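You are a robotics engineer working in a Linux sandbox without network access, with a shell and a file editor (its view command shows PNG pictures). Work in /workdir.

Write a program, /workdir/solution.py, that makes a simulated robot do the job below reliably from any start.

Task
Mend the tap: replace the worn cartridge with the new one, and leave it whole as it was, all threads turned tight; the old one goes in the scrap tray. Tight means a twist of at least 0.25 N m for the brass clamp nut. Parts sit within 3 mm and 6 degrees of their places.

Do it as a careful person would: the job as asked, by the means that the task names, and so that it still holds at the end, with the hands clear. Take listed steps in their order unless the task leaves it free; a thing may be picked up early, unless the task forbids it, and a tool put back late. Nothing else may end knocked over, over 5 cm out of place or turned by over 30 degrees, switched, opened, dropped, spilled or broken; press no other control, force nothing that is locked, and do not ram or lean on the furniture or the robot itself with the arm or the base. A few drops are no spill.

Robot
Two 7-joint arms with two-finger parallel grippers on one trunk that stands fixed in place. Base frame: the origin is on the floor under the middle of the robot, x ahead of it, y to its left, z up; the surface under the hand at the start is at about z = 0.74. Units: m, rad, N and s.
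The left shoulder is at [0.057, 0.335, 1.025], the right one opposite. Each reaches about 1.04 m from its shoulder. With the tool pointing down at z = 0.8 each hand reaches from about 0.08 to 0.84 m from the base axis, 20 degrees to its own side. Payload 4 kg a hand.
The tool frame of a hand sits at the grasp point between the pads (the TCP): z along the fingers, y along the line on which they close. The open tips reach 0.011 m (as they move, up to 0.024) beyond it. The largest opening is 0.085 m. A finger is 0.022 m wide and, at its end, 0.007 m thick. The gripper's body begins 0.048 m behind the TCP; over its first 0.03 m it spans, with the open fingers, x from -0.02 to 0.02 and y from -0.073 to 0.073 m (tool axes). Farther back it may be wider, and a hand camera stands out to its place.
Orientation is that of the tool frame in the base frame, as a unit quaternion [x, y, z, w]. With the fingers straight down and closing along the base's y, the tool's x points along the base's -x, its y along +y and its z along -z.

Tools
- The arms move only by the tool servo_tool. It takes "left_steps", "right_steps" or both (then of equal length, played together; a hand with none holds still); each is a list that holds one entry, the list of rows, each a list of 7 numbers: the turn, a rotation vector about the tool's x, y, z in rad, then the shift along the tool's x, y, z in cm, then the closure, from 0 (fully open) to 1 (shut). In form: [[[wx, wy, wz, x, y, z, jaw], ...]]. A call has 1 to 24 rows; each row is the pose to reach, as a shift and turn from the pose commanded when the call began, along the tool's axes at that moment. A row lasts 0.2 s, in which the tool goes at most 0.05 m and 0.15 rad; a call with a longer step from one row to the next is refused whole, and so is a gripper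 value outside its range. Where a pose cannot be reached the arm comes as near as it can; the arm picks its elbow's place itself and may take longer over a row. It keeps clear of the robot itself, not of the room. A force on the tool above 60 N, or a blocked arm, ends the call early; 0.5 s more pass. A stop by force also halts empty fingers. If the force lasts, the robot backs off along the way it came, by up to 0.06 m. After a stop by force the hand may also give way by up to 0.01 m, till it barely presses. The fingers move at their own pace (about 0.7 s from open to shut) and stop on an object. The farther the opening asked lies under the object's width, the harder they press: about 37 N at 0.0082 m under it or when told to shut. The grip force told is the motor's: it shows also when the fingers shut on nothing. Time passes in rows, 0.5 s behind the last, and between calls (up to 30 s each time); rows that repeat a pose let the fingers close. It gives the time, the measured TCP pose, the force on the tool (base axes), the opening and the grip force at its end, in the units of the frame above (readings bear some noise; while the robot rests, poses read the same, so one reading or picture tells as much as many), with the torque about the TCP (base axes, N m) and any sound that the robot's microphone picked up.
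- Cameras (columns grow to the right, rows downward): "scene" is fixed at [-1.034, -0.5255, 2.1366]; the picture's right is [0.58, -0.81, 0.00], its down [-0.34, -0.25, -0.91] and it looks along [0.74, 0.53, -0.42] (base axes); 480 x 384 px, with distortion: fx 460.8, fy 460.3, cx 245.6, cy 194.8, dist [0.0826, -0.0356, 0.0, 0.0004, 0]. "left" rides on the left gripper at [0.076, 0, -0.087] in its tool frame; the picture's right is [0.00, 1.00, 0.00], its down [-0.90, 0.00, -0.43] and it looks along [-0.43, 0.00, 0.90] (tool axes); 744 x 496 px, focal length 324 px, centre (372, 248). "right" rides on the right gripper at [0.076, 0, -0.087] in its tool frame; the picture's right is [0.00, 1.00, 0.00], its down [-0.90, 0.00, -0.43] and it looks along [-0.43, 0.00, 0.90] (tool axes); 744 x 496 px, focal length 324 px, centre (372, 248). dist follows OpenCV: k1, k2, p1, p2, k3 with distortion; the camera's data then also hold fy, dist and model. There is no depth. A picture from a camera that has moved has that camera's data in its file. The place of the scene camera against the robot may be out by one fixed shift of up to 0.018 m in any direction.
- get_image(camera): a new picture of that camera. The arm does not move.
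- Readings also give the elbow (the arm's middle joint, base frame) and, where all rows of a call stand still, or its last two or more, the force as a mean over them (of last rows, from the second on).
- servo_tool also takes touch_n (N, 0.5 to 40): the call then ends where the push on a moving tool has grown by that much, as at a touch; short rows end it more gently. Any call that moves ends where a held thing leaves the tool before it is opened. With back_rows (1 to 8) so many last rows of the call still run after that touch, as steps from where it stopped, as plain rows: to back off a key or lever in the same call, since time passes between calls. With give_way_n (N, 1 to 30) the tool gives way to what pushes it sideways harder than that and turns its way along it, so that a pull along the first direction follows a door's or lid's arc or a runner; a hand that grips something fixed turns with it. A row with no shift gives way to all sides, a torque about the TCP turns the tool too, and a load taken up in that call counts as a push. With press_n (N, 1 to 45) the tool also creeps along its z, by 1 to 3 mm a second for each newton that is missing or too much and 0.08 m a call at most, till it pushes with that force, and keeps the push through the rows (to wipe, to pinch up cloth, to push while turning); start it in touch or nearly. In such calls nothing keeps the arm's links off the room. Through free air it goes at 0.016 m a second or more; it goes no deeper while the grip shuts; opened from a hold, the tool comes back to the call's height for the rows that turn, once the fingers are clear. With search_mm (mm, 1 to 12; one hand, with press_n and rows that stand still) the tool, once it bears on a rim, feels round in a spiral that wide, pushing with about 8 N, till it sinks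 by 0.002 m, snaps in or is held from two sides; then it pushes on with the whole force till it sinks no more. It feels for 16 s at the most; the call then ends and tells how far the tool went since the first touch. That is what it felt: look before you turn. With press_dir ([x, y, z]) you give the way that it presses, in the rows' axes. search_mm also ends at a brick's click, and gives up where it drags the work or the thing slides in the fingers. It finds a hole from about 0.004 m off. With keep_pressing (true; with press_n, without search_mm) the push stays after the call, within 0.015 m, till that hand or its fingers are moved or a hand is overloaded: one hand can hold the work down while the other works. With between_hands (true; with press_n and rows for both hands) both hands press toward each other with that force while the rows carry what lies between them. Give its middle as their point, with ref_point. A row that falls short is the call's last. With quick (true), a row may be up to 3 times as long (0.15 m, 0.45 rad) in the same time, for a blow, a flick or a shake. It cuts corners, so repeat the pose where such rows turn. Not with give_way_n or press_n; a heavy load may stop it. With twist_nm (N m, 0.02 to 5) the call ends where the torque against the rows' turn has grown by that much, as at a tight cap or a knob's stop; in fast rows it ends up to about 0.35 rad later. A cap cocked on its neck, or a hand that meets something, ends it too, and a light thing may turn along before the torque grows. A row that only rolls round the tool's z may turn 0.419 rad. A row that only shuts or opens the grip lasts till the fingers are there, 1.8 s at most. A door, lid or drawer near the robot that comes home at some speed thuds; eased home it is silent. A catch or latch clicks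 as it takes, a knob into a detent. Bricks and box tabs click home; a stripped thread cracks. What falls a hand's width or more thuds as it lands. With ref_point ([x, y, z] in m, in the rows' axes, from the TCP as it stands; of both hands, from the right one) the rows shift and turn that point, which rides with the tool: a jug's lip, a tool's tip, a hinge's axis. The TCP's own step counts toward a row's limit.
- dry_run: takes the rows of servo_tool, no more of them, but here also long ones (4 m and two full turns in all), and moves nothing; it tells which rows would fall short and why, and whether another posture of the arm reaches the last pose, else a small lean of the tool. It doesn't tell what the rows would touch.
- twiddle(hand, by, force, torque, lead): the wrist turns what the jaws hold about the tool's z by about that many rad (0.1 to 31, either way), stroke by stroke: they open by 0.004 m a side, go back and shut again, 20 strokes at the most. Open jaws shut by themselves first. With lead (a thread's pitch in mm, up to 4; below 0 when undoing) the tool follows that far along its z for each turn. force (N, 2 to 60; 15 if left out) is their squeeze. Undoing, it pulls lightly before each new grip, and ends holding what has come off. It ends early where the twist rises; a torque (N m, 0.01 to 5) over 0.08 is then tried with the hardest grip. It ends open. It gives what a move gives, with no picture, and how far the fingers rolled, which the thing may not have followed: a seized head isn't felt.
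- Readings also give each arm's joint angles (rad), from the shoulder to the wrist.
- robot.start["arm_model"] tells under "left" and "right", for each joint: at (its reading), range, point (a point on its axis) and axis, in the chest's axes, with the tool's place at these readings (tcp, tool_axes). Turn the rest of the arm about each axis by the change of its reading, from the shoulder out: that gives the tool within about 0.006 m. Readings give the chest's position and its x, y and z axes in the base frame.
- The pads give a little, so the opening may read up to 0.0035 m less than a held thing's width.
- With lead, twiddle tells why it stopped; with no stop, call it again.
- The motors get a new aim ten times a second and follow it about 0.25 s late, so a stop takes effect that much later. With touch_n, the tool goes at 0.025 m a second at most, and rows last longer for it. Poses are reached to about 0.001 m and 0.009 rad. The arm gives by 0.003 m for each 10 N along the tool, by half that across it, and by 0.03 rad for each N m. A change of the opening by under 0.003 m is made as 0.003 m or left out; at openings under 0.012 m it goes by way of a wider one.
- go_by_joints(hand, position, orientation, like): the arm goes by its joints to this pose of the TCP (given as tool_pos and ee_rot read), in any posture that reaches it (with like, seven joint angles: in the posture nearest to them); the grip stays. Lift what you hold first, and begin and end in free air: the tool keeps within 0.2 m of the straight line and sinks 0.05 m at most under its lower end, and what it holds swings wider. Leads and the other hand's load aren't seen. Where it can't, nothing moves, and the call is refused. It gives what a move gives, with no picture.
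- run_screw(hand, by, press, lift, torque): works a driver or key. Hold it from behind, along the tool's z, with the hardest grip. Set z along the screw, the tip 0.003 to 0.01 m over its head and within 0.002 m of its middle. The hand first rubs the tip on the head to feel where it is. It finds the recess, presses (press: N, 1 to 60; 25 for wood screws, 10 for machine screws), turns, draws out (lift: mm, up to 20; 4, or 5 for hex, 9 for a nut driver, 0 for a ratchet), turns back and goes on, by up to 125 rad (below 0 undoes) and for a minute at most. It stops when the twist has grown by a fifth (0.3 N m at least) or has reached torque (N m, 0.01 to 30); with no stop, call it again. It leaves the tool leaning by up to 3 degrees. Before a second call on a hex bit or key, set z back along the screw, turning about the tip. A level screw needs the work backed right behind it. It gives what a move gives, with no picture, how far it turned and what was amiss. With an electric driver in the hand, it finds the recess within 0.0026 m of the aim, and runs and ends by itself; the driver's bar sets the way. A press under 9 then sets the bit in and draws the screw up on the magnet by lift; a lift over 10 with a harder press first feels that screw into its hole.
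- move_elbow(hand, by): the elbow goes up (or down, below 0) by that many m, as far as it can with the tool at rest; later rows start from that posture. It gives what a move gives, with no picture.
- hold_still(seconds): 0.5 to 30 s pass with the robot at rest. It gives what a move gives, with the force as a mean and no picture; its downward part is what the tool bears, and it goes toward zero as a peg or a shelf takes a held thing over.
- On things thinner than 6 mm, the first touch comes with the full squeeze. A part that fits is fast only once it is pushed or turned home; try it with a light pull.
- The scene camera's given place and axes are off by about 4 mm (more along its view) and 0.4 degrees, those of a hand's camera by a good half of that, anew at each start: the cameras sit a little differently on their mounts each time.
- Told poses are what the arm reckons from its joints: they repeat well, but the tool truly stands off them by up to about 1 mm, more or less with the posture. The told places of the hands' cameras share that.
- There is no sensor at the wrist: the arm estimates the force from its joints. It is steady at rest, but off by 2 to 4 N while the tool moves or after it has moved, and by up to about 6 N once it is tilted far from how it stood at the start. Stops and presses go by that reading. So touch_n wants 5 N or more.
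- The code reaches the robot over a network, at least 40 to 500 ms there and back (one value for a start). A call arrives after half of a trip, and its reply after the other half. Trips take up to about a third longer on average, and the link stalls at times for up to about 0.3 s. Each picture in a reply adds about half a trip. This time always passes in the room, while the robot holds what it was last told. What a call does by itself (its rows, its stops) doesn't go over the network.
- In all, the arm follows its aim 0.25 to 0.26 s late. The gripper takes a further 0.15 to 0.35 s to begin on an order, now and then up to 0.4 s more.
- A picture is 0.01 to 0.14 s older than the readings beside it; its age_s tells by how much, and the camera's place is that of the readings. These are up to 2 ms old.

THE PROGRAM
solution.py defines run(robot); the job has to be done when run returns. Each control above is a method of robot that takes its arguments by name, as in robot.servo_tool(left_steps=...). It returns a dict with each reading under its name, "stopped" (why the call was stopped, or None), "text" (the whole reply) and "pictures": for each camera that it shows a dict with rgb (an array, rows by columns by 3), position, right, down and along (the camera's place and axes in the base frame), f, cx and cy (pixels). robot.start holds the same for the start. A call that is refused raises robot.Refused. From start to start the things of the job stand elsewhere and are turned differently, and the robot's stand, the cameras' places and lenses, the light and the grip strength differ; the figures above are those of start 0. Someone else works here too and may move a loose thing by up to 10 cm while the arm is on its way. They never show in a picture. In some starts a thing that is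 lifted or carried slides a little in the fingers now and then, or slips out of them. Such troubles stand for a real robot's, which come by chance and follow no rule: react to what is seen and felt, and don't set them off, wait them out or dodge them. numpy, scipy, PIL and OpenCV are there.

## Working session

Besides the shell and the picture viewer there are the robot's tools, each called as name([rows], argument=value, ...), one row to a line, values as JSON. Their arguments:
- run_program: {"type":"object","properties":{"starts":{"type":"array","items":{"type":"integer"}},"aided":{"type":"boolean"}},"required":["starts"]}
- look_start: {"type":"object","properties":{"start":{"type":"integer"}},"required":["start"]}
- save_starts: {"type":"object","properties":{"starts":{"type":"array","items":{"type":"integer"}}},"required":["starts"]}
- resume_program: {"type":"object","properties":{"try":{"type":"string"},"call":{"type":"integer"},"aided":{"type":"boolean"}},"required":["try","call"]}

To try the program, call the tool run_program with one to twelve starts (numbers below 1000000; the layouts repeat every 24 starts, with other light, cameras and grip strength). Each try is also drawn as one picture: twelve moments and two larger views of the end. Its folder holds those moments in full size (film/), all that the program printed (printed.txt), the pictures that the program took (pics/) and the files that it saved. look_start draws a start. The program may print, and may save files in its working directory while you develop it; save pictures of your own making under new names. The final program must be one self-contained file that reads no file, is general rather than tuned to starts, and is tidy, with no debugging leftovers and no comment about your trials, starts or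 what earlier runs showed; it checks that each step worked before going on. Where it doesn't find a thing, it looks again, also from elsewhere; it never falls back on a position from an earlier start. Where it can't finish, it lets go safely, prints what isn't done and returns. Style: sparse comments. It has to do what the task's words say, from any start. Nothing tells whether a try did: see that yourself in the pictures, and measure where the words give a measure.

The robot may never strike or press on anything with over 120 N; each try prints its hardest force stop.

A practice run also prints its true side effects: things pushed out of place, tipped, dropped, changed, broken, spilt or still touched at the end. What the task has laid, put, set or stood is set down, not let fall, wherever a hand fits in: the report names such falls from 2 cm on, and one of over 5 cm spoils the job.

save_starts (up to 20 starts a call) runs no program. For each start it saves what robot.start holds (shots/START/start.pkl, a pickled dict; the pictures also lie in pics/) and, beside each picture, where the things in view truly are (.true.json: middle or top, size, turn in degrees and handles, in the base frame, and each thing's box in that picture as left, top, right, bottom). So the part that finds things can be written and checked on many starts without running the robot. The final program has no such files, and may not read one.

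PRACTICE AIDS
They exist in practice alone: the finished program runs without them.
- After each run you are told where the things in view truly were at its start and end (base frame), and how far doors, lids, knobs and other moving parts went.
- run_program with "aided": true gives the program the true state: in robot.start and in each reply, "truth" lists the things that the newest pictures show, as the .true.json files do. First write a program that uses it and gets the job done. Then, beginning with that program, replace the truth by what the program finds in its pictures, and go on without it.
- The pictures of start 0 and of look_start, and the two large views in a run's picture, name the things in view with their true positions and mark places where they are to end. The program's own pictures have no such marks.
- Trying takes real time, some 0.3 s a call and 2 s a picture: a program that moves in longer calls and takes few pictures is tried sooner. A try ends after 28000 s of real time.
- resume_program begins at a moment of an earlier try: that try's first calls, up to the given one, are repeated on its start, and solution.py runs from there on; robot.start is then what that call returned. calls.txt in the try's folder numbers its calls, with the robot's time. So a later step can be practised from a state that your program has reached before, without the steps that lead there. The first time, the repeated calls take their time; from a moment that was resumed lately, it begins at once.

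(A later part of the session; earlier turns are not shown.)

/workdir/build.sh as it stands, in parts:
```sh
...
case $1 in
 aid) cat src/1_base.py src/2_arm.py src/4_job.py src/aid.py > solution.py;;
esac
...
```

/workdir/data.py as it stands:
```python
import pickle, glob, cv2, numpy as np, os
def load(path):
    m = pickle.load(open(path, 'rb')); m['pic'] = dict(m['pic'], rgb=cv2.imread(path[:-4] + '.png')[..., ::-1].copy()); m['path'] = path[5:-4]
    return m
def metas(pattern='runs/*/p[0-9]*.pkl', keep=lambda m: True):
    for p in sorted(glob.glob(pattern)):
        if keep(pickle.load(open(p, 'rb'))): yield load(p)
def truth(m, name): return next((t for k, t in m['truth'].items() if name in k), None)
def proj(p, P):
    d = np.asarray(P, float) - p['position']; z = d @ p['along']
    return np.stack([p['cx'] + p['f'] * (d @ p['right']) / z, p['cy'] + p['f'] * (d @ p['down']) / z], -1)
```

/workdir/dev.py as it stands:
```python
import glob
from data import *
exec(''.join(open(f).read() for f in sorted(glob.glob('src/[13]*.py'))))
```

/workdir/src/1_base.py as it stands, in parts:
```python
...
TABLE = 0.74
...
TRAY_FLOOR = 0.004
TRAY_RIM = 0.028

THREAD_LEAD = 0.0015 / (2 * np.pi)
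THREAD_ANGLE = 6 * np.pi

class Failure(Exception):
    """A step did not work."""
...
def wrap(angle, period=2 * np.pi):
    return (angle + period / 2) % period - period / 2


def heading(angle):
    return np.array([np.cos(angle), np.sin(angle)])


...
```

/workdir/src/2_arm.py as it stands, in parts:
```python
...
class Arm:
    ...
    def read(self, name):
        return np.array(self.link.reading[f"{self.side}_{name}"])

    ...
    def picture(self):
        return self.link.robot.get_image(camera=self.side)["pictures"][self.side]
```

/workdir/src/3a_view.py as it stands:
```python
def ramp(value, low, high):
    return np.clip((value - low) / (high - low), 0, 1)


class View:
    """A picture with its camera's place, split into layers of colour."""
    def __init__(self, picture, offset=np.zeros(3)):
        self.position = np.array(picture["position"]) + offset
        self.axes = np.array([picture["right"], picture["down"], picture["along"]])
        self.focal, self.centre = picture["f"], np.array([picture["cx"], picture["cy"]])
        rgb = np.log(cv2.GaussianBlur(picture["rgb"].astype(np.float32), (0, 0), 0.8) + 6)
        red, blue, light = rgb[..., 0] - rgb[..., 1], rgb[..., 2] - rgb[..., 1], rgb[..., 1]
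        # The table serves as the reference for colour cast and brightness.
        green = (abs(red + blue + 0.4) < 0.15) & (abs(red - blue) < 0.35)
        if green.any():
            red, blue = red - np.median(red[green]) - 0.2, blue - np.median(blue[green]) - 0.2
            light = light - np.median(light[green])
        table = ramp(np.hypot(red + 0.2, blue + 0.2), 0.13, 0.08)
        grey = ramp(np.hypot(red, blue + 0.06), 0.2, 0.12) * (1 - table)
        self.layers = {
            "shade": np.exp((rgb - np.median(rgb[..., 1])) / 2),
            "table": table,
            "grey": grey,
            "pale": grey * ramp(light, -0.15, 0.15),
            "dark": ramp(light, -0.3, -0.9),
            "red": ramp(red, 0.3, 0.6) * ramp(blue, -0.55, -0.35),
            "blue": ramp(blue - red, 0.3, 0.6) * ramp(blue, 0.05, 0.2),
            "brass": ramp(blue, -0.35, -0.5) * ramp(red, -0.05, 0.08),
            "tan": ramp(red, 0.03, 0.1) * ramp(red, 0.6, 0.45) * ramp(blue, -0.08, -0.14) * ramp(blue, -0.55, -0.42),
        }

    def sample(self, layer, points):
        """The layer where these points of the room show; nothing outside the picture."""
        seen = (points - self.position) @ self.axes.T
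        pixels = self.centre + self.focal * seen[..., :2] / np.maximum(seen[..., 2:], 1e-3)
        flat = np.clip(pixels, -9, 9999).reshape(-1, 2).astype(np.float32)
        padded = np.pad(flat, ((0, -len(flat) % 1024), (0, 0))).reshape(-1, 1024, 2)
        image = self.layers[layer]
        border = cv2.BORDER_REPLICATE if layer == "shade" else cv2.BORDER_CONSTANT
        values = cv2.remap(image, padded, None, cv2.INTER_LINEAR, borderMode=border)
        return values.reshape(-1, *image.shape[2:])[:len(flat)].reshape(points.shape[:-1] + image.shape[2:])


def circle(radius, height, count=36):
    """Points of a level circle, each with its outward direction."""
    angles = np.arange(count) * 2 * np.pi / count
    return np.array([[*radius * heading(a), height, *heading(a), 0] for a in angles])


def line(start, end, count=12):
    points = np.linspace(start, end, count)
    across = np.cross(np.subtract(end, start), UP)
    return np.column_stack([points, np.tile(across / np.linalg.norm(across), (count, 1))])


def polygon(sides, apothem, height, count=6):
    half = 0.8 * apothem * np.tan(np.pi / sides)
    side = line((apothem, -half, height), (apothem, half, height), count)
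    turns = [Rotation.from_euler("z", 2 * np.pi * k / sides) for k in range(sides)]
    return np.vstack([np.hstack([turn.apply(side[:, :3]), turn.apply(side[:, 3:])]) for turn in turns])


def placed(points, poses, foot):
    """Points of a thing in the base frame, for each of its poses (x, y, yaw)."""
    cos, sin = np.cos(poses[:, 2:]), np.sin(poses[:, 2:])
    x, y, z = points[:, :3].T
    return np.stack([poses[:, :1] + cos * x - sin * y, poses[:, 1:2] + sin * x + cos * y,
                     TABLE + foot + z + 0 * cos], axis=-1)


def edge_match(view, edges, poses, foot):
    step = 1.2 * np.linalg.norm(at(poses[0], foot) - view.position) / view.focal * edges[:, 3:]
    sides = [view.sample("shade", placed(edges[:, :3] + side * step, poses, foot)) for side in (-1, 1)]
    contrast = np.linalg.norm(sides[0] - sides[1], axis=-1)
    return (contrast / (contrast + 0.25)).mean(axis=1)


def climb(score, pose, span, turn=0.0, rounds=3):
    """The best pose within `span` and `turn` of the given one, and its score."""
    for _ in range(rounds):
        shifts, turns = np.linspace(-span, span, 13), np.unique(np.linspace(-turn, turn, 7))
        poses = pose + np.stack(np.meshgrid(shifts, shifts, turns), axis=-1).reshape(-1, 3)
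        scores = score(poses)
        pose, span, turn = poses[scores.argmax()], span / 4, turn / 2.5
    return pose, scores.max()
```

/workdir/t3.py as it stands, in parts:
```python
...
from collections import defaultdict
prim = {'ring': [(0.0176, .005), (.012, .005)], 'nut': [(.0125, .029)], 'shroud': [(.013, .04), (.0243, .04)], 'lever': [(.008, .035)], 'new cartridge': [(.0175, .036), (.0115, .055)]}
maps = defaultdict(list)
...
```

View /workdir/v/a.png

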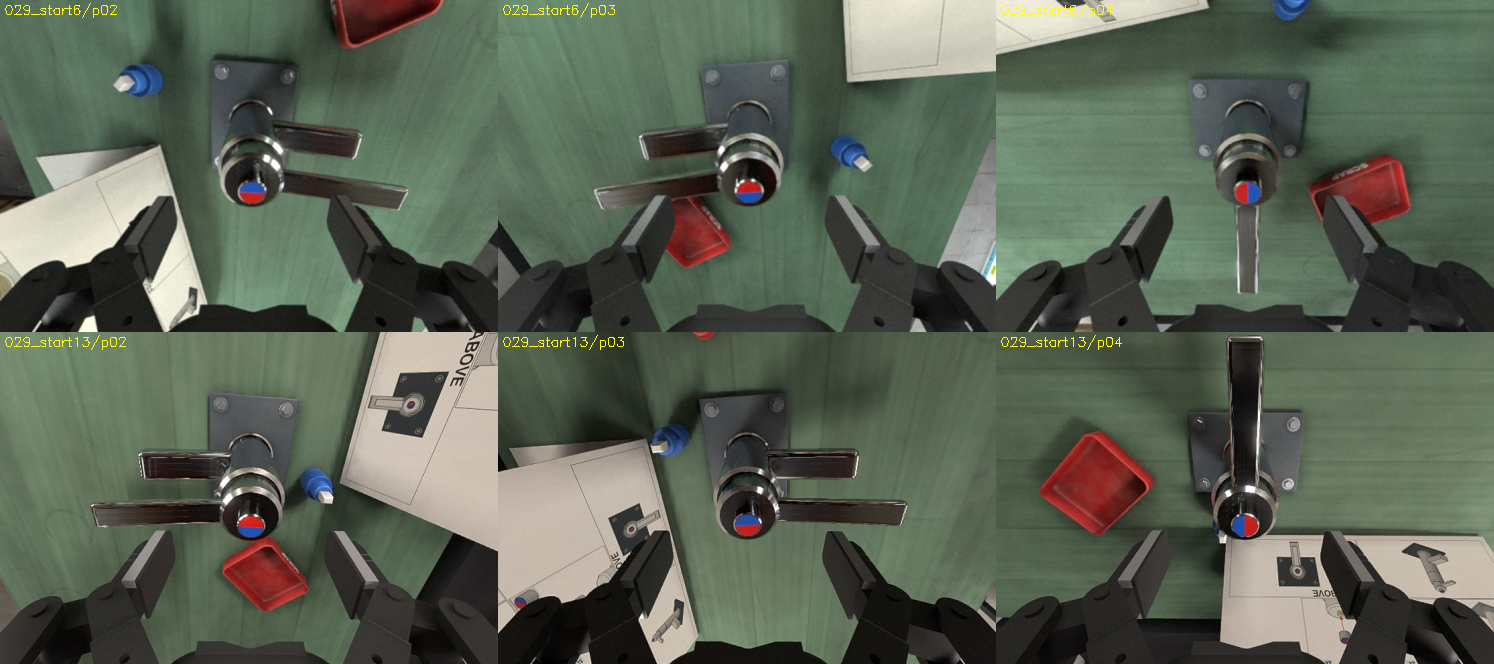

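```bash
cd /workdir && cat > src/3b_shapes.py <<'EOF'


@dataclass(frozen=True)
class Shape:
    """How a thing looks: patches of colour (the first is the same at any yaw) and edges."""
    patches: tuple
    edges: np.ndarray
    period: float = 0.0

    def colour_match(self, view, poses, foot, count=None):
        return np.min([view.sample(layer, placed(points, poses, foot)).mean(axis=1)
                       for layer, points in self.patches[:count]], axis=0)

    def fit(self, view, pose, foot, span, turn):
        """The pose that fits the picture best near the given one, and how well it does."""
        def match(poses):
            return edge_match(view, self.edges, poses, foot) * ramp(self.colour_match(view, poses, foot), 0.1, 0.55)
        return climb(match, pose, span, min(turn, self.period / 2))

    def find(self, view, spots, foot):
        """Searches all these spots."""
        poses = np.column_stack([spots, np.zeros(len(spots))])
        poses = poses[self.colour_match(view, poses, foot, 1) > 0.5] if len(poses) else poses
        if not len(poses):
            return None, 0.0
        poses = np.vstack([poses + (0, 0, yaw) for yaw in np.arange(0, self.period + 0.01, 0.26)])
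        scores, fits = self.colour_match(view, poses, foot), [(None, 0.0)]
        while scores.max() > 0.35 and len(fits) < 5:
            best = poses[scores.argmax()]
            fits.append(self.fit(view, best, foot, 0.008, 0.4))
            scores[np.linalg.norm(poses[:, :2] - best[:2], axis=1) < 0.015] = 0
        return max(fits, key=lambda fit: fit[1])


def circles(*sizes, count=36):
    return np.vstack([circle(radius, height, count) for radius, height in sizes])


def rectangle(length, width, height):
    corners = [(x * length / 2, y * width / 2, height) for x, y in ((1, 1), (-1, 1), (-1, -1), (1, -1))]
    return np.vstack([line(corners[k - 1], corners[k])[1:-1] for k in range(4)])


def cartridge_shape(colour):
    return Shape(((colour, circles((0.015, 0.036), (0.012, 0.02), count=12)),),
                 np.vstack([circles((0.0175, 0.036), (0.0115, 0.055)),
                            polygon(4, 0.0045, 0.0705), polygon(4, 0.0045, 0.056)]), np.pi / 2)


LEVER_SHAPE = Shape(
    (("button", circle(0.004, 0.035, 8)), ("metal", circle(0.015, 0.024, 16)),
     ("blue", circle(0.002, 0.035, 4) + (0, 0.004, 0, 0, 0, 0)), ("red", circle(0.002, 0.035, 4) - (0, 0.004, 0, 0, 0, 0))),
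    np.vstack([circles((0.008, 0.035), (0.009, 0.033), (0.01875, 0.024), (0.02175, 0.019), count=28),
               line((-0.007, 0, 0.035), (0.007, 0, 0.035))]
              + [line((0.028, side * y, z), (0.095, side * y, z + 0.0145))
                 for side in (-1, 1) for y, z in ((0.0085, 0.0175), (0.007, 0.0205))]), 2 * np.pi)
SHROUD_SHAPE = Shape((("metal", circles((0.016, 0.04), (0.021, 0.04), count=12)), ("table", circle(0.034, 0.04, 16))),
                     circles((0.0125, 0.04), (0.02375, 0.04), (0.02675, 0.036)))
NUT_SHAPE = Shape((("brass", circle(0.0155, 0.029, 16)),),
                  np.vstack([circles((0.01175, 0.029), (0.0235, 0.021)), polygon(6, 0.018, 0.029)]), np.pi / 3)
RING_SHAPE = Shape((("red", circle(0.0148, 0.005, 16)), ("not red", circle(0.005, 0.005, 8))),
                   circles((0.01175, 0.005), (0.01775, 0.005)))
TRAY_SHAPE = Shape((("red", circles((0.02, 0.028), (0.04, 0.028), count=12)), ("red", rectangle(0.12, 0.09, 0.028)),
                    ("not red", rectangle(0.15, 0.12, 0.028))), rectangle(0.13, 0.1, 0.028), np.pi)
EOF
python - <<'EOF'
import re
s=open('/workdir/src/3a_view.py').read()
a=s.index('        grey = ramp'); b=s.index('    def sample')
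s=s[:a]+'''        grey = ramp(np.hypot(red, blue + 0.06), 0.2, 0.12) * (1 - table)
        is_red = ramp(red, 0.3, 0.6) * ramp(blue, -0.55, -0.35)
        is_blue = ramp(blue - red, 0.3, 0.6) * ramp(blue, 0.05, 0.2)
        self.layers = {
            "shade": np.exp((rgb - np.median(rgb[..., 1])) / 2),
            "table": table,
            "metal": np.maximum(grey, ramp(light, -0.6, -1.0) * (1 - is_red)),
            "paper": grey * ramp(light, -0.15, 0.15),
            "red": is_red,
            "not red": 1 - is_red,
            "blue": is_blue,
            "button": np.maximum(is_red, is_blue),
            "brass": ramp(blue, -0.35, -0.5) * ramp(red, -0.05, 0.08),
            "tan": ramp(red, 0.03, 0.1) * ramp(red, 0.6, 0.45) * ramp(blue, -0.08, -0.14) * ramp(blue, -0.55, -0.42),
        }

'''+s[b:]
open('/workdir/src/3a_view.py','w').write(s)
EOF
cat > t5.py <<'EOF'
from dev import *
import time, sys, json
G = np.stack(np.meshgrid(np.arange(0.24, 1.0, 0.004), np.arange(-0.6, 0.6, 0.004)), -1).reshape(-1, 2)
SH = {'button': (LEVER_SHAPE, .15), 'new cart': (cartridge_shape('blue'), 0), 'tray': (TRAY_SHAPE, 0)}
for i in range(28):
    s = pickle.load(open(f'shots/{i}/start.pkl', 'rb'))
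    T = [t for c in ('left', 'right', 'scene') for t in json.load(open(f'shots/{i}/pics/000_{c}.true.json'))['things']]
    line_ = f'{i:2d}'
    for c in ('left', 'right'):
        v = View(s['pictures'][c])
        for k, (sh, foot) in SH.items():
            t = next((t for t in T if k in t['name']), None)
            pose, sc = sh.find(v, G, foot)
            if pose is None or t is None: line_ += f' | {k[:3]} {sc:.2f}         '; continue
            p = t.get('centre') or t['top']
            line_ += f" | {k[:3]} {sc:.2f} {np.linalg.norm(pose[:2] - p[:2])*1000:3.0f} {np.degrees(wrap(pose[2] - np.radians(t['yaw'] - (0 if k == 'tray' else 90)), sh.period)):4.0f}"
    print(line_)
EOF
time python t5.py
```

```text
 0 | but 0.55   0   -2 | new 0.44   2  -36 | tra 0.52   4    0 | but 0.00          | new 0.48   2  -26 | tra 0.57   7    0
 1 | but 0.57   3   -0 | new 0.50   4    7 | tra 0.56   5    0 | but 0.00          | new 0.42   6  -20 | tra 0.51   6    0
 2 | but 0.50   1    1 | new 0.42   1    4 | tra 0.56   2    0 | but 0.55   5   -0 | new 0.51   5    8 | tra 0.53   5    0
 3 | but 0.58   1   -1 | new 0.46   4  -26 | tra 0.56   1   -1 | but 0.00          | new 0.41   6   -1 | tra 0.54   6    0
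 4 | but 0.50   3  -11 | new 0.51   5   -5 | tra 0.45   3    0 | but 0.33  40  -84 | new 0.49   4  -37 | tra 0.54   5   -1
 5 | but 0.50   3  -26 | new 0.44   1   21 | tra 0.57   6   -1 | but 0.00          | new 0.44   2   11 | tra 0.47   3   -2
 6 | but 0.54   8    2 | new 0.43   5  -41 | tra 0.49   8    0 | but 0.00          | new 0.42   3   -1 | tra 0.49   2   -0
 7 | but 0.60   4   -1 | new 0.46   7   43 | tra 0.32   7   -0 | but 0.00          | new 0.52   2    9 | tra 0.51   1   -0
 8 | but 0.58   4   -1 | new 0.00          | tra 0.00          | but 0.00          | new 0.44   3   12 | tra 0.52   3    0
 9 | but 0.49   3   -1 | new 0.47   4  -14 | tra 0.00          | but 0.00          | new 0.52   5   37 | tra 0.49   5   -1
10 | but 0.61   3   -1 | new 0.44   1    6 | tra 0.32  42   84 | but 0.00          | new 0.47   1  -28 | tra 0.52   0    0
11 | but 0.51   3    1 | new 0.45   2   33 | tra 0.44   7   -1 | but 0.00          | new 0.49   1  -12 | tra 0.59   2   -0
12 | but 0.00          | new 0.48   4    5 | tra 0.57   5    1 | but 0.00          | new 0.49   0  -16 | tra 0.56   6    0
13 | but 0.51   4   -0 | new 0.48   4   22 | tra 0.56   6   -0 | but 0.29   1  -71 | new 0.50   4  -17 | tra 0.52   2   -0
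14 | but 0.58   6   -1 | new 0.47   9  -20 | tra 0.50  12   -0 | but 0.00          | new 0.45  12  -39 | tra 0.54   4   -0
15 | but 0.51   5  -23 | new 0.00          | tra 0.51   8    1 | but 0.00          | new 0.43   6  -43 | tra 0.57   3    1
16 | but 0.56   7   -2 | new 0.49   6    4 | tra 0.58   8    0 | but 0.00          | new 0.51   2   -0 | tra 0.61   4    1
17 | but 0.00          | new 0.50   2   10 | tra 0.52   2    0 | but 0.00          | new 0.48   1   14 | tra 0.55   7   -1
18 | but 0.59   7   -0 | new 0.41  23   14 | tra 0.56   4    1 | but 0.00          | new 0.46   7  -23 | tra 0.56   4    1
19 | but 0.50   5    1 | new 0.47   2   21 | tra 0.52   7   -1 | but 0.43   5    1 | new 0.57   1   -1 | tra 0.49   3    1
20 | but 0.60   5   -1 | new 0.00          | tra 0.53   8    1 | but 0.00          | new 0.46   5   21 | tra 0.49   5    1
21 | but 0.59   5   -0 | new 0.54   5   -2 | tra 0.61   9   -0 | but 0.00          | new 0.47   5    6 | tra 0.63   1    0
22 | but 0.63   3   -1 | new 0.49   3   11 | tra 0.60   3   -1 | but 0.00          | new 0.49  10  -14 | tra 0.58   9   -0
23 | but 0.52   3   -0 | new 0.48   5   -7 | tra 0.46   2   -1 | but 0.00          | new 0.50   4   -7 | tra 0.60   5   -1
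24 | but 0.58   5   -2 | new 0.46   2  -35 | tra 0.53   3    1 | but 0.00          | new 0.48   5  -25 | tra 0.54   5    1
25 | but 0.59   3   -1 | new 0.49   3   15 | tra 0.51   6    0 | but 0.00          | new 0.46   1  -11 | tra 0.52  11    0
26 | but 0.29   5  -11 | new 0.43   3   21 | tra 0.60   6    0 | but 0.00          | new 0.51   5   12 | tra 0.58   6    0
27 | but 0.55   3   -2 | new 0.47   5   13 | tra 0.56   2   -1 | but 0.00          | new 0.52   4  -19 | tra 0.55   6   -1
real	0m37.084s
user	0m34.029s
sys	0m3.082s
```

```bash
cd /workdir && cat > t6.py <<'EOF'
from dev import *
out = []
for f, (x, y, yaw) in (('029_start3/p00', (.881, .358, -76)), ('029_start3/p01', (.881, .358, -76)), ('029_start6/p01', (.834, .517, -80)), ('029_start13/p02', (.325, -.278, 90)), ('029_start11/p01', (.411, -.428, 74)), ('029_start6/p00', (.834, .517, -80))):
    m = load(f'runs/{f}.pkl'); im = m['pic']['rgb'][..., ::-1].copy()
    pose = np.array([[x, y, np.radians(yaw - 90)]])
    def draw(P, col):
        P = np.array(P, float); P = np.vstack([np.linspace(P[k-1], P[k], 40) for k in range(len(P))])
        W = placed(P, pose, 0)[0]; ok = (W - m['pic']['position']) @ m['pic']['along'] > 0.02
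        for u in proj(m['pic'], W[ok]): cv2.circle(im, tuple(int(k) for k in u), 1, col, -1)
    draw([(.0965, .21, 0), (.0965, -.21, 0), (-.0965, -.21, 0), (-.0965, .21, 0)], (0, 0, 255))
    draw([(.0965, .21, 0), (.0965, -.21, 0), (-.0965, -.21, .265), (-.0965, .21, .265)], (255, 0, 0))
    out.append(im)
cv2.imwrite('v/a.png', np.vstack([np.hstack(out[k:k+2]) for k in range(0, 6, 2)]))
EOF
python t6.py
```

```text
(no output)
```

View /workdir/v/a.png

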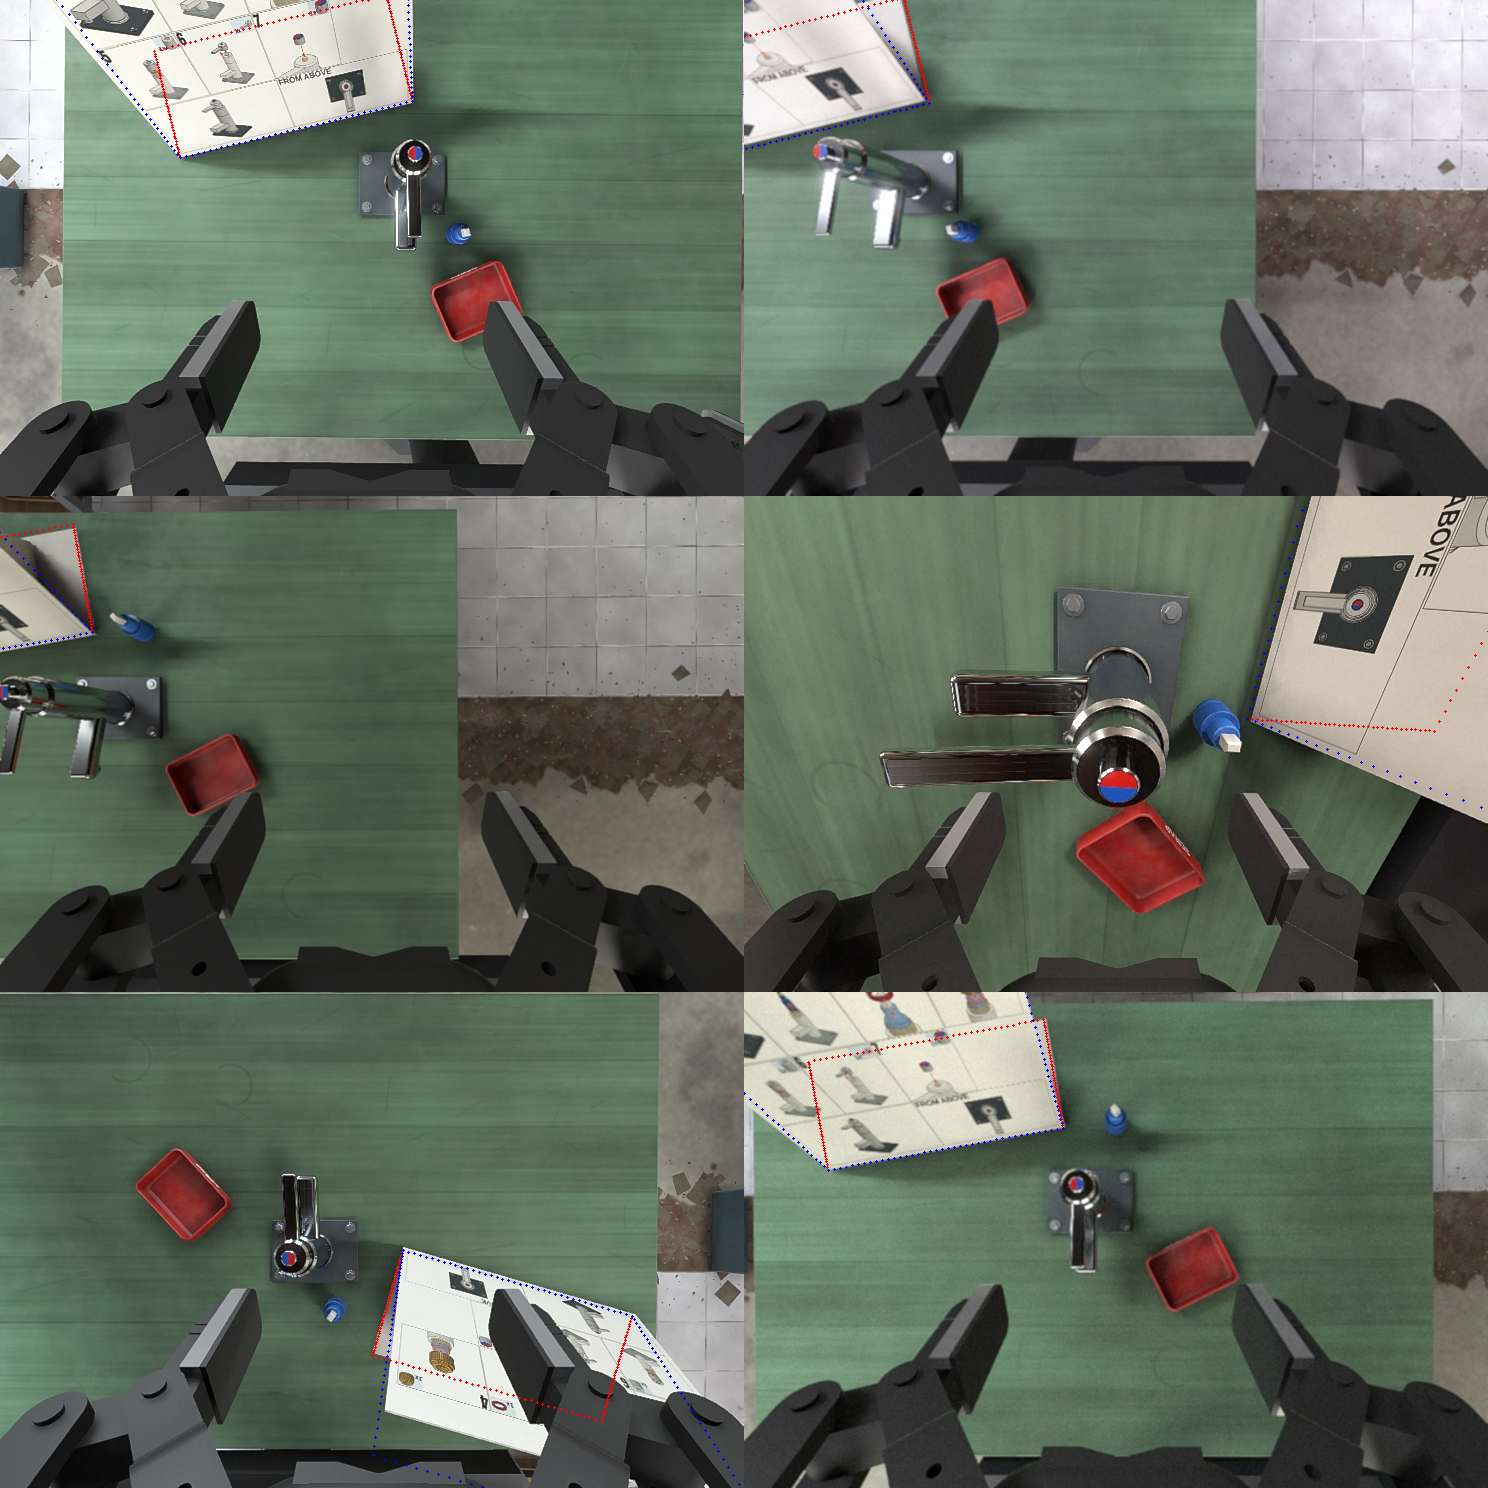

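```bash
cd /workdir && cat > t6.py <<'EOF'
from dev import *
for f, (x, y, yaw) in (('029_start3/p00', (.881, .358, -76)), ('029_start3/p01', (.881, .358, -76)), ('029_start6/p01', (.834, .517, -80)), ('029_start13/p02', (.325, -.278, 90)), ('029_start11/p01', (.411, -.428, 74)), ('029_start6/p00', (.834, .517, -80))):
    m = load(f'runs/{f}.pkl'); v = View(m['pic']); pose = np.array([[x, y, np.radians(yaw - 90)]])
    runs = np.arange(0.10, 0.2, 0.004); sc = []
    for run in runs:
        E = np.vstack([line((.0965, s*.21, 0), (.0965 - run, s*.21, .265), 30) for s in (-1, 1)] + [line((.0965 - run, .21, .265), (.0965 - run, -.21, .265), 30)])
        E[:60, 3:] = (0, 1, 0); E[:, 3:] *= 2
        sc.append(edge_match(v, E, pose, 0)[0])
    print(f, runs[np.argmax(sc)].round(3), np.round(max(sc), 2), np.round(np.median(sc), 2))
EOF
python t6.py
```

```text
029_start3/p00 0.144 0.46 0.37
029_start3/p01 0.1 0.2 0.17
029_start6/p01 0.136 0.2 0.17
029_start13/p02 0.152 0.17 0.11
029_start11/p01 0.148 0.4 0.33
029_start6/p00 0.156 0.28 0.25
```

```bash
cd /workdir && python - <<'EOF'
s=open('src/3a_view.py').read()
a=s.index('def climb')
s=s[:a]+'''def climb(score, pose, span, turn=0.0):
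    """The best pose within about `span` and `turn` of the given one, and its score."""
    for _ in range(3):
        shifts = np.linspace(-span, span, 17)
        for steps in ((shifts, shifts, 0), (0, 0, np.linspace(-turn, turn, 61))):
            poses = pose + np.stack(np.meshgrid(*steps), axis=-1).reshape(-1, 3)
            scores = score(poses)
            pose = poses[scores.argmax()]
        span, turn = span / 3, turn / 3
    return pose, scores.max()
'''
open('src/3a_view.py','w').write(s)
s=open('src/3b_shapes.py').read()
a=s.index('    def fit(self'); b=s.index('    def find(')
s=s[:a]+'''    def match(self, view, poses, foot):
        return edge_match(view, self.edges, poses, foot) * ramp(self.colour_match(view, poses, foot), 0.0, 0.5)

    def fit(self, view, pose, foot, span, turn):
        """The pose that fits the picture best near the given one, and how well it does."""
        return climb(lambda poses: self.match(view, poses, foot), np.asarray(pose), span, min(turn, self.period / 2))

'''+s[b:]
s=s.replace("self.fit(view, best, foot, 0.008, 0.4)","self.fit(view, best, foot, 0.008, 0.8)")
s+='''

def leaflet_match(views, poses):
    """How well a leaning leaflet whose lower edge has its middle at these poses explains the pictures."""
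    def board(across, up):
        return np.array([(-LEAFLET_RUN * t, y, LEAFLET_HEIGHT * t) for y in across for t in up])
    across, up = np.linspace(-0.2, 0.2, 9), np.linspace(0.03, 0.97, 7)
    inside = np.vstack([board(across, up), board(across, [0.03]), board([-0.2, 0.2], up)])
    outside = np.vstack([board(across, [0.0]) + (gap, 0, 0) for gap in (0.008, 0.016, 0.024)]
                        + [board([-0.22, 0.22, -0.23, 0.23], up)])
    score = np.zeros(len(poses))
    for view in views:
        for points, paper, table in ((inside, 1, -3), (outside, -1, 1)):
            points = placed(points, poses, 0.0)
            score += (paper * view.sample("paper", points) + table * view.sample("table", points)).mean(axis=1)
    return score
'''
open('src/3b_shapes.py','w').write(s)
s=open('src/1_base.py').read()
s=s.replace("TRAY_RIM = 0.028\n","TRAY_RIM = 0.028\nLEAFLET_HEIGHT = 0.265\nLEAFLET_RUN = 0.147\n")
open('src/1_base.py','w').write(s)
EOF
cat > src/3c_eyes.py <<'EOF'


class TableMap:
    """Where the table is and where it has been seen bare."""
    CELL = 0.004

    def __init__(self, views):
        self.cells = np.stack(np.meshgrid(np.arange(0.15, 1.15, self.CELL), np.arange(-0.8, 0.8, self.CELL)), axis=-1)
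        points = np.dstack([self.cells, np.full(self.cells.shape[:2], TABLE)])
        bare = np.max([view.sample("table", points) for view in views], axis=0) > 0.5
        count, labels, stats, _ = cv2.connectedComponentsWithStats(
            cv2.morphologyEx(bare.astype(np.uint8), cv2.MORPH_OPEN, np.ones((3, 3))))
        if count < 2:
            raise Failure("the table is not in sight")
        bare = (labels == 1 + stats[1:, cv2.CC_STAT_AREA].argmax()).astype(np.uint8)
        self.room = cv2.distanceTransform(np.pad(bare, 1), cv2.DIST_L2, 5)[1:-1, 1:-1] * self.CELL
        self.inside = cv2.fillConvexPoly(np.zeros_like(bare), cv2.convexHull(cv2.findNonZero(bare)), 1) > 0

    def spots(self):
        return self.cells[self.inside]

    def bare_spots(self, room):
        return self.cells[::2, ::2][self.room[::2, ::2] > room]

    def find_leaflet(self, views):
        border = (self.inside & (self.room > 0.006) & (self.room < 0.022))[::4, ::4]
        spots = self.cells[::4, ::4][border]
        poses = np.vstack([np.column_stack([spots, np.full(len(spots), yaw)]) for yaw in np.arange(0, 6.28, 0.15)])
        best = poses[leaflet_match(views, poses).argmax()]
        pose, score = climb(lambda poses: leaflet_match(views, poses), best, 0.03, 0.15)
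        return pose, score
EOF
cat > t7.py <<'EOF'
from dev import *
import time
T = {1: (.834, .407, -78), 3: (.881, .358, -76), 6: (.834, .517, -80), 2: (.334, -.265, 91), 11: (.411, -.428, 74), 13: (.325, -.278, 90)}
for r in sorted(glob.glob('runs/02[89]*')):
    n = int(r.split('start')[1]); s = pickle.load(open(f'shots/{n}/start.pkl', 'rb'))
    t0 = time.time()
    views = [View(s['pictures'][c]) for c in ('left', 'right')] + [View(load(f'{r}/p0{k}.pkl')['pic']) for k in (0, 1)]
    M = TableMap(views); pose, sc = M.find_leaflet(views)
    c = pose[:2] - 0.0965*heading(pose[2]); sp = M.spots()
    print(n, c.round(3), np.degrees(wrap(pose[2] + np.pi/2)).round(0), round(sc, 2), T.get(n), sp.min(0).round(2), sp.max(0).round(2), round(time.time() - t0, 1))
EOF
python t7.py
```

```text
0 [0.793 0.455] -99.0 3.23 None [ 0.19 -0.45] [1.   0.74] 1.2
1 [0.833 0.412] -78.0 3.66 (0.834, 0.407, -78) [ 0.19 -0.4 ] [1.  0.8] 1.0
2 [ 0.333 -0.27 ] 91.0 4.18 (0.334, -0.265, 91) [ 0.21 -0.69] [1.  0.5] 1.0
10 [0.779 0.376] -103.0 4.1 None [ 0.19 -0.55] [1.   0.65] 1.2
11 [ 1.101 -0.119] -90.0 1.75 (0.411, -0.428, 74) [ 0.21 -0.7 ] [1.01 0.5 ] 1.3
12 [0.898 0.358] -94.0 3.65 None [ 0.25 -0.45] [1.04 0.74] 1.0
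13 [ 1.092 -0.113] -90.0 2.03 (0.325, -0.278, 90) [ 0.21 -0.7 ] [1.01 0.5 ] 1.0
14 [0.845 0.417] -92.0 3.5 None [ 0.24 -0.5 ] [1.05 0.7 ] 1.3
3 [0.881 0.361] -74.0 3.29 (0.881, 0.358, -76) [ 0.24 -0.45] [1.04 0.75] 1.2
4 [0.876 0.305] -91.0 3.8 None [ 0.19 -0.5 ] [0.99 0.7 ] 1.3
5 [0.766 0.529] -88.0 3.39 None [ 0.19 -0.4 ] [0.99 0.8 ] 1.0
6 [0.832 0.511] -81.0 3.27 (0.834, 0.517, -80) [ 0.19 -0.35] [0.99 0.8 ] 1.0
7 [0.893 0.431] -89.0 3.06 None [ 0.24 -0.35] [1.04 0.8 ] 0.9
8 [0.862 0.341] -84.0 3.63 None [ 0.24 -0.5 ] [1.05 0.7 ] 0.9
9 [0.834 0.469] -83.0 3.43 None [ 0.19 -0.45] [0.99 0.75] 1.0
```

```bash
cd /workdir && python - <<'EOF'
s=open('src/3b_shapes.py').read()
s=s.replace('''    """How well a leaning leaflet whose lower edge has its middle at these poses explains the pictures."""''','''    """How well the leaning leaflet, standing at these poses, explains the pictures."""''')
s=s.replace("(-LEAFLET_RUN * t, y,","(LEAFLET_HALF[0] - LEAFLET_RUN * t, y,")
open('src/3b_shapes.py','w').write(s)
s=open('src/1_base.py').read()
s=s.replace("LEAFLET_RUN = 0.147\n","LEAFLET_RUN = 0.147\nLEAFLET_HALF = (0.0965, 0.21)\n")
open('src/1_base.py','w').write(s)
s=open('src/3c_eyes.py').read()
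s=s.replace('''        border = (self.inside & (self.room > 0.006) & (self.room < 0.022))[::4, ::4]
        spots = self.cells[::4, ::4][border]
''','''        spots = self.cells[::4, ::4][(self.inside & (self.room == 0))[::4, ::4]]
''')
open('src/3c_eyes.py','w').write(s)
EOF
sed -i 's/c = pose\[:2\] - 0.0965\*heading(pose\[2\])/c = pose[:2]/' t7.py; python t7.py
```

```text
0 [0.79  0.446] -98.0 3.2 None [ 0.19 -0.45] [1.   0.74] 1.6
1 [0.833 0.412] -78.0 3.66 (0.834, 0.407, -78) [ 0.19 -0.4 ] [1.  0.8] 1.7
2 [ 0.333 -0.258] 92.0 4.2 (0.334, -0.265, 91) [ 0.21 -0.69] [1.  0.5] 1.3
10 [0.78  0.376] -104.0 4.09 None [ 0.19 -0.55] [1.   0.65] 1.4
11 [ 0.414 -0.423] 74.0 3.59 (0.411, -0.428, 74) [ 0.21 -0.7 ] [1.01 0.5 ] 1.3
12 [0.898 0.358] -94.0 3.65 None [ 0.25 -0.45] [1.04 0.74] 1.6
13 [ 0.324 -0.282] 90.0 4.21 (0.325, -0.278, 90) [ 0.21 -0.7 ] [1.01 0.5 ] 1.3
14 [0.846 0.417] -92.0 3.51 None [ 0.24 -0.5 ] [1.05 0.7 ] 1.3
3 [0.881 0.361] -77.0 3.3 (0.881, 0.358, -76) [ 0.24 -0.45] [1.04 0.75] 1.7
4 [0.877 0.305] -91.0 3.79 None [ 0.19 -0.5 ] [0.99 0.7 ] 1.4
5 [0.765 0.528] -87.0 3.4 None [ 0.19 -0.4 ] [0.99 0.8 ] 1.6
6 [0.831 0.511] -81.0 3.27 (0.834, 0.517, -80) [ 0.19 -0.35] [0.99 0.8 ] 1.6
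7 [0.895 0.433] -87.0 3.06 None [ 0.24 -0.35] [1.04 0.8 ] 1.3
8 [0.865 0.339] -85.0 3.56 None [ 0.24 -0.5 ] [1.05 0.7 ] 1.5
9 [0.832 0.469] -83.0 3.55 None [ 0.19 -0.45] [0.99 0.75] 1.5
```

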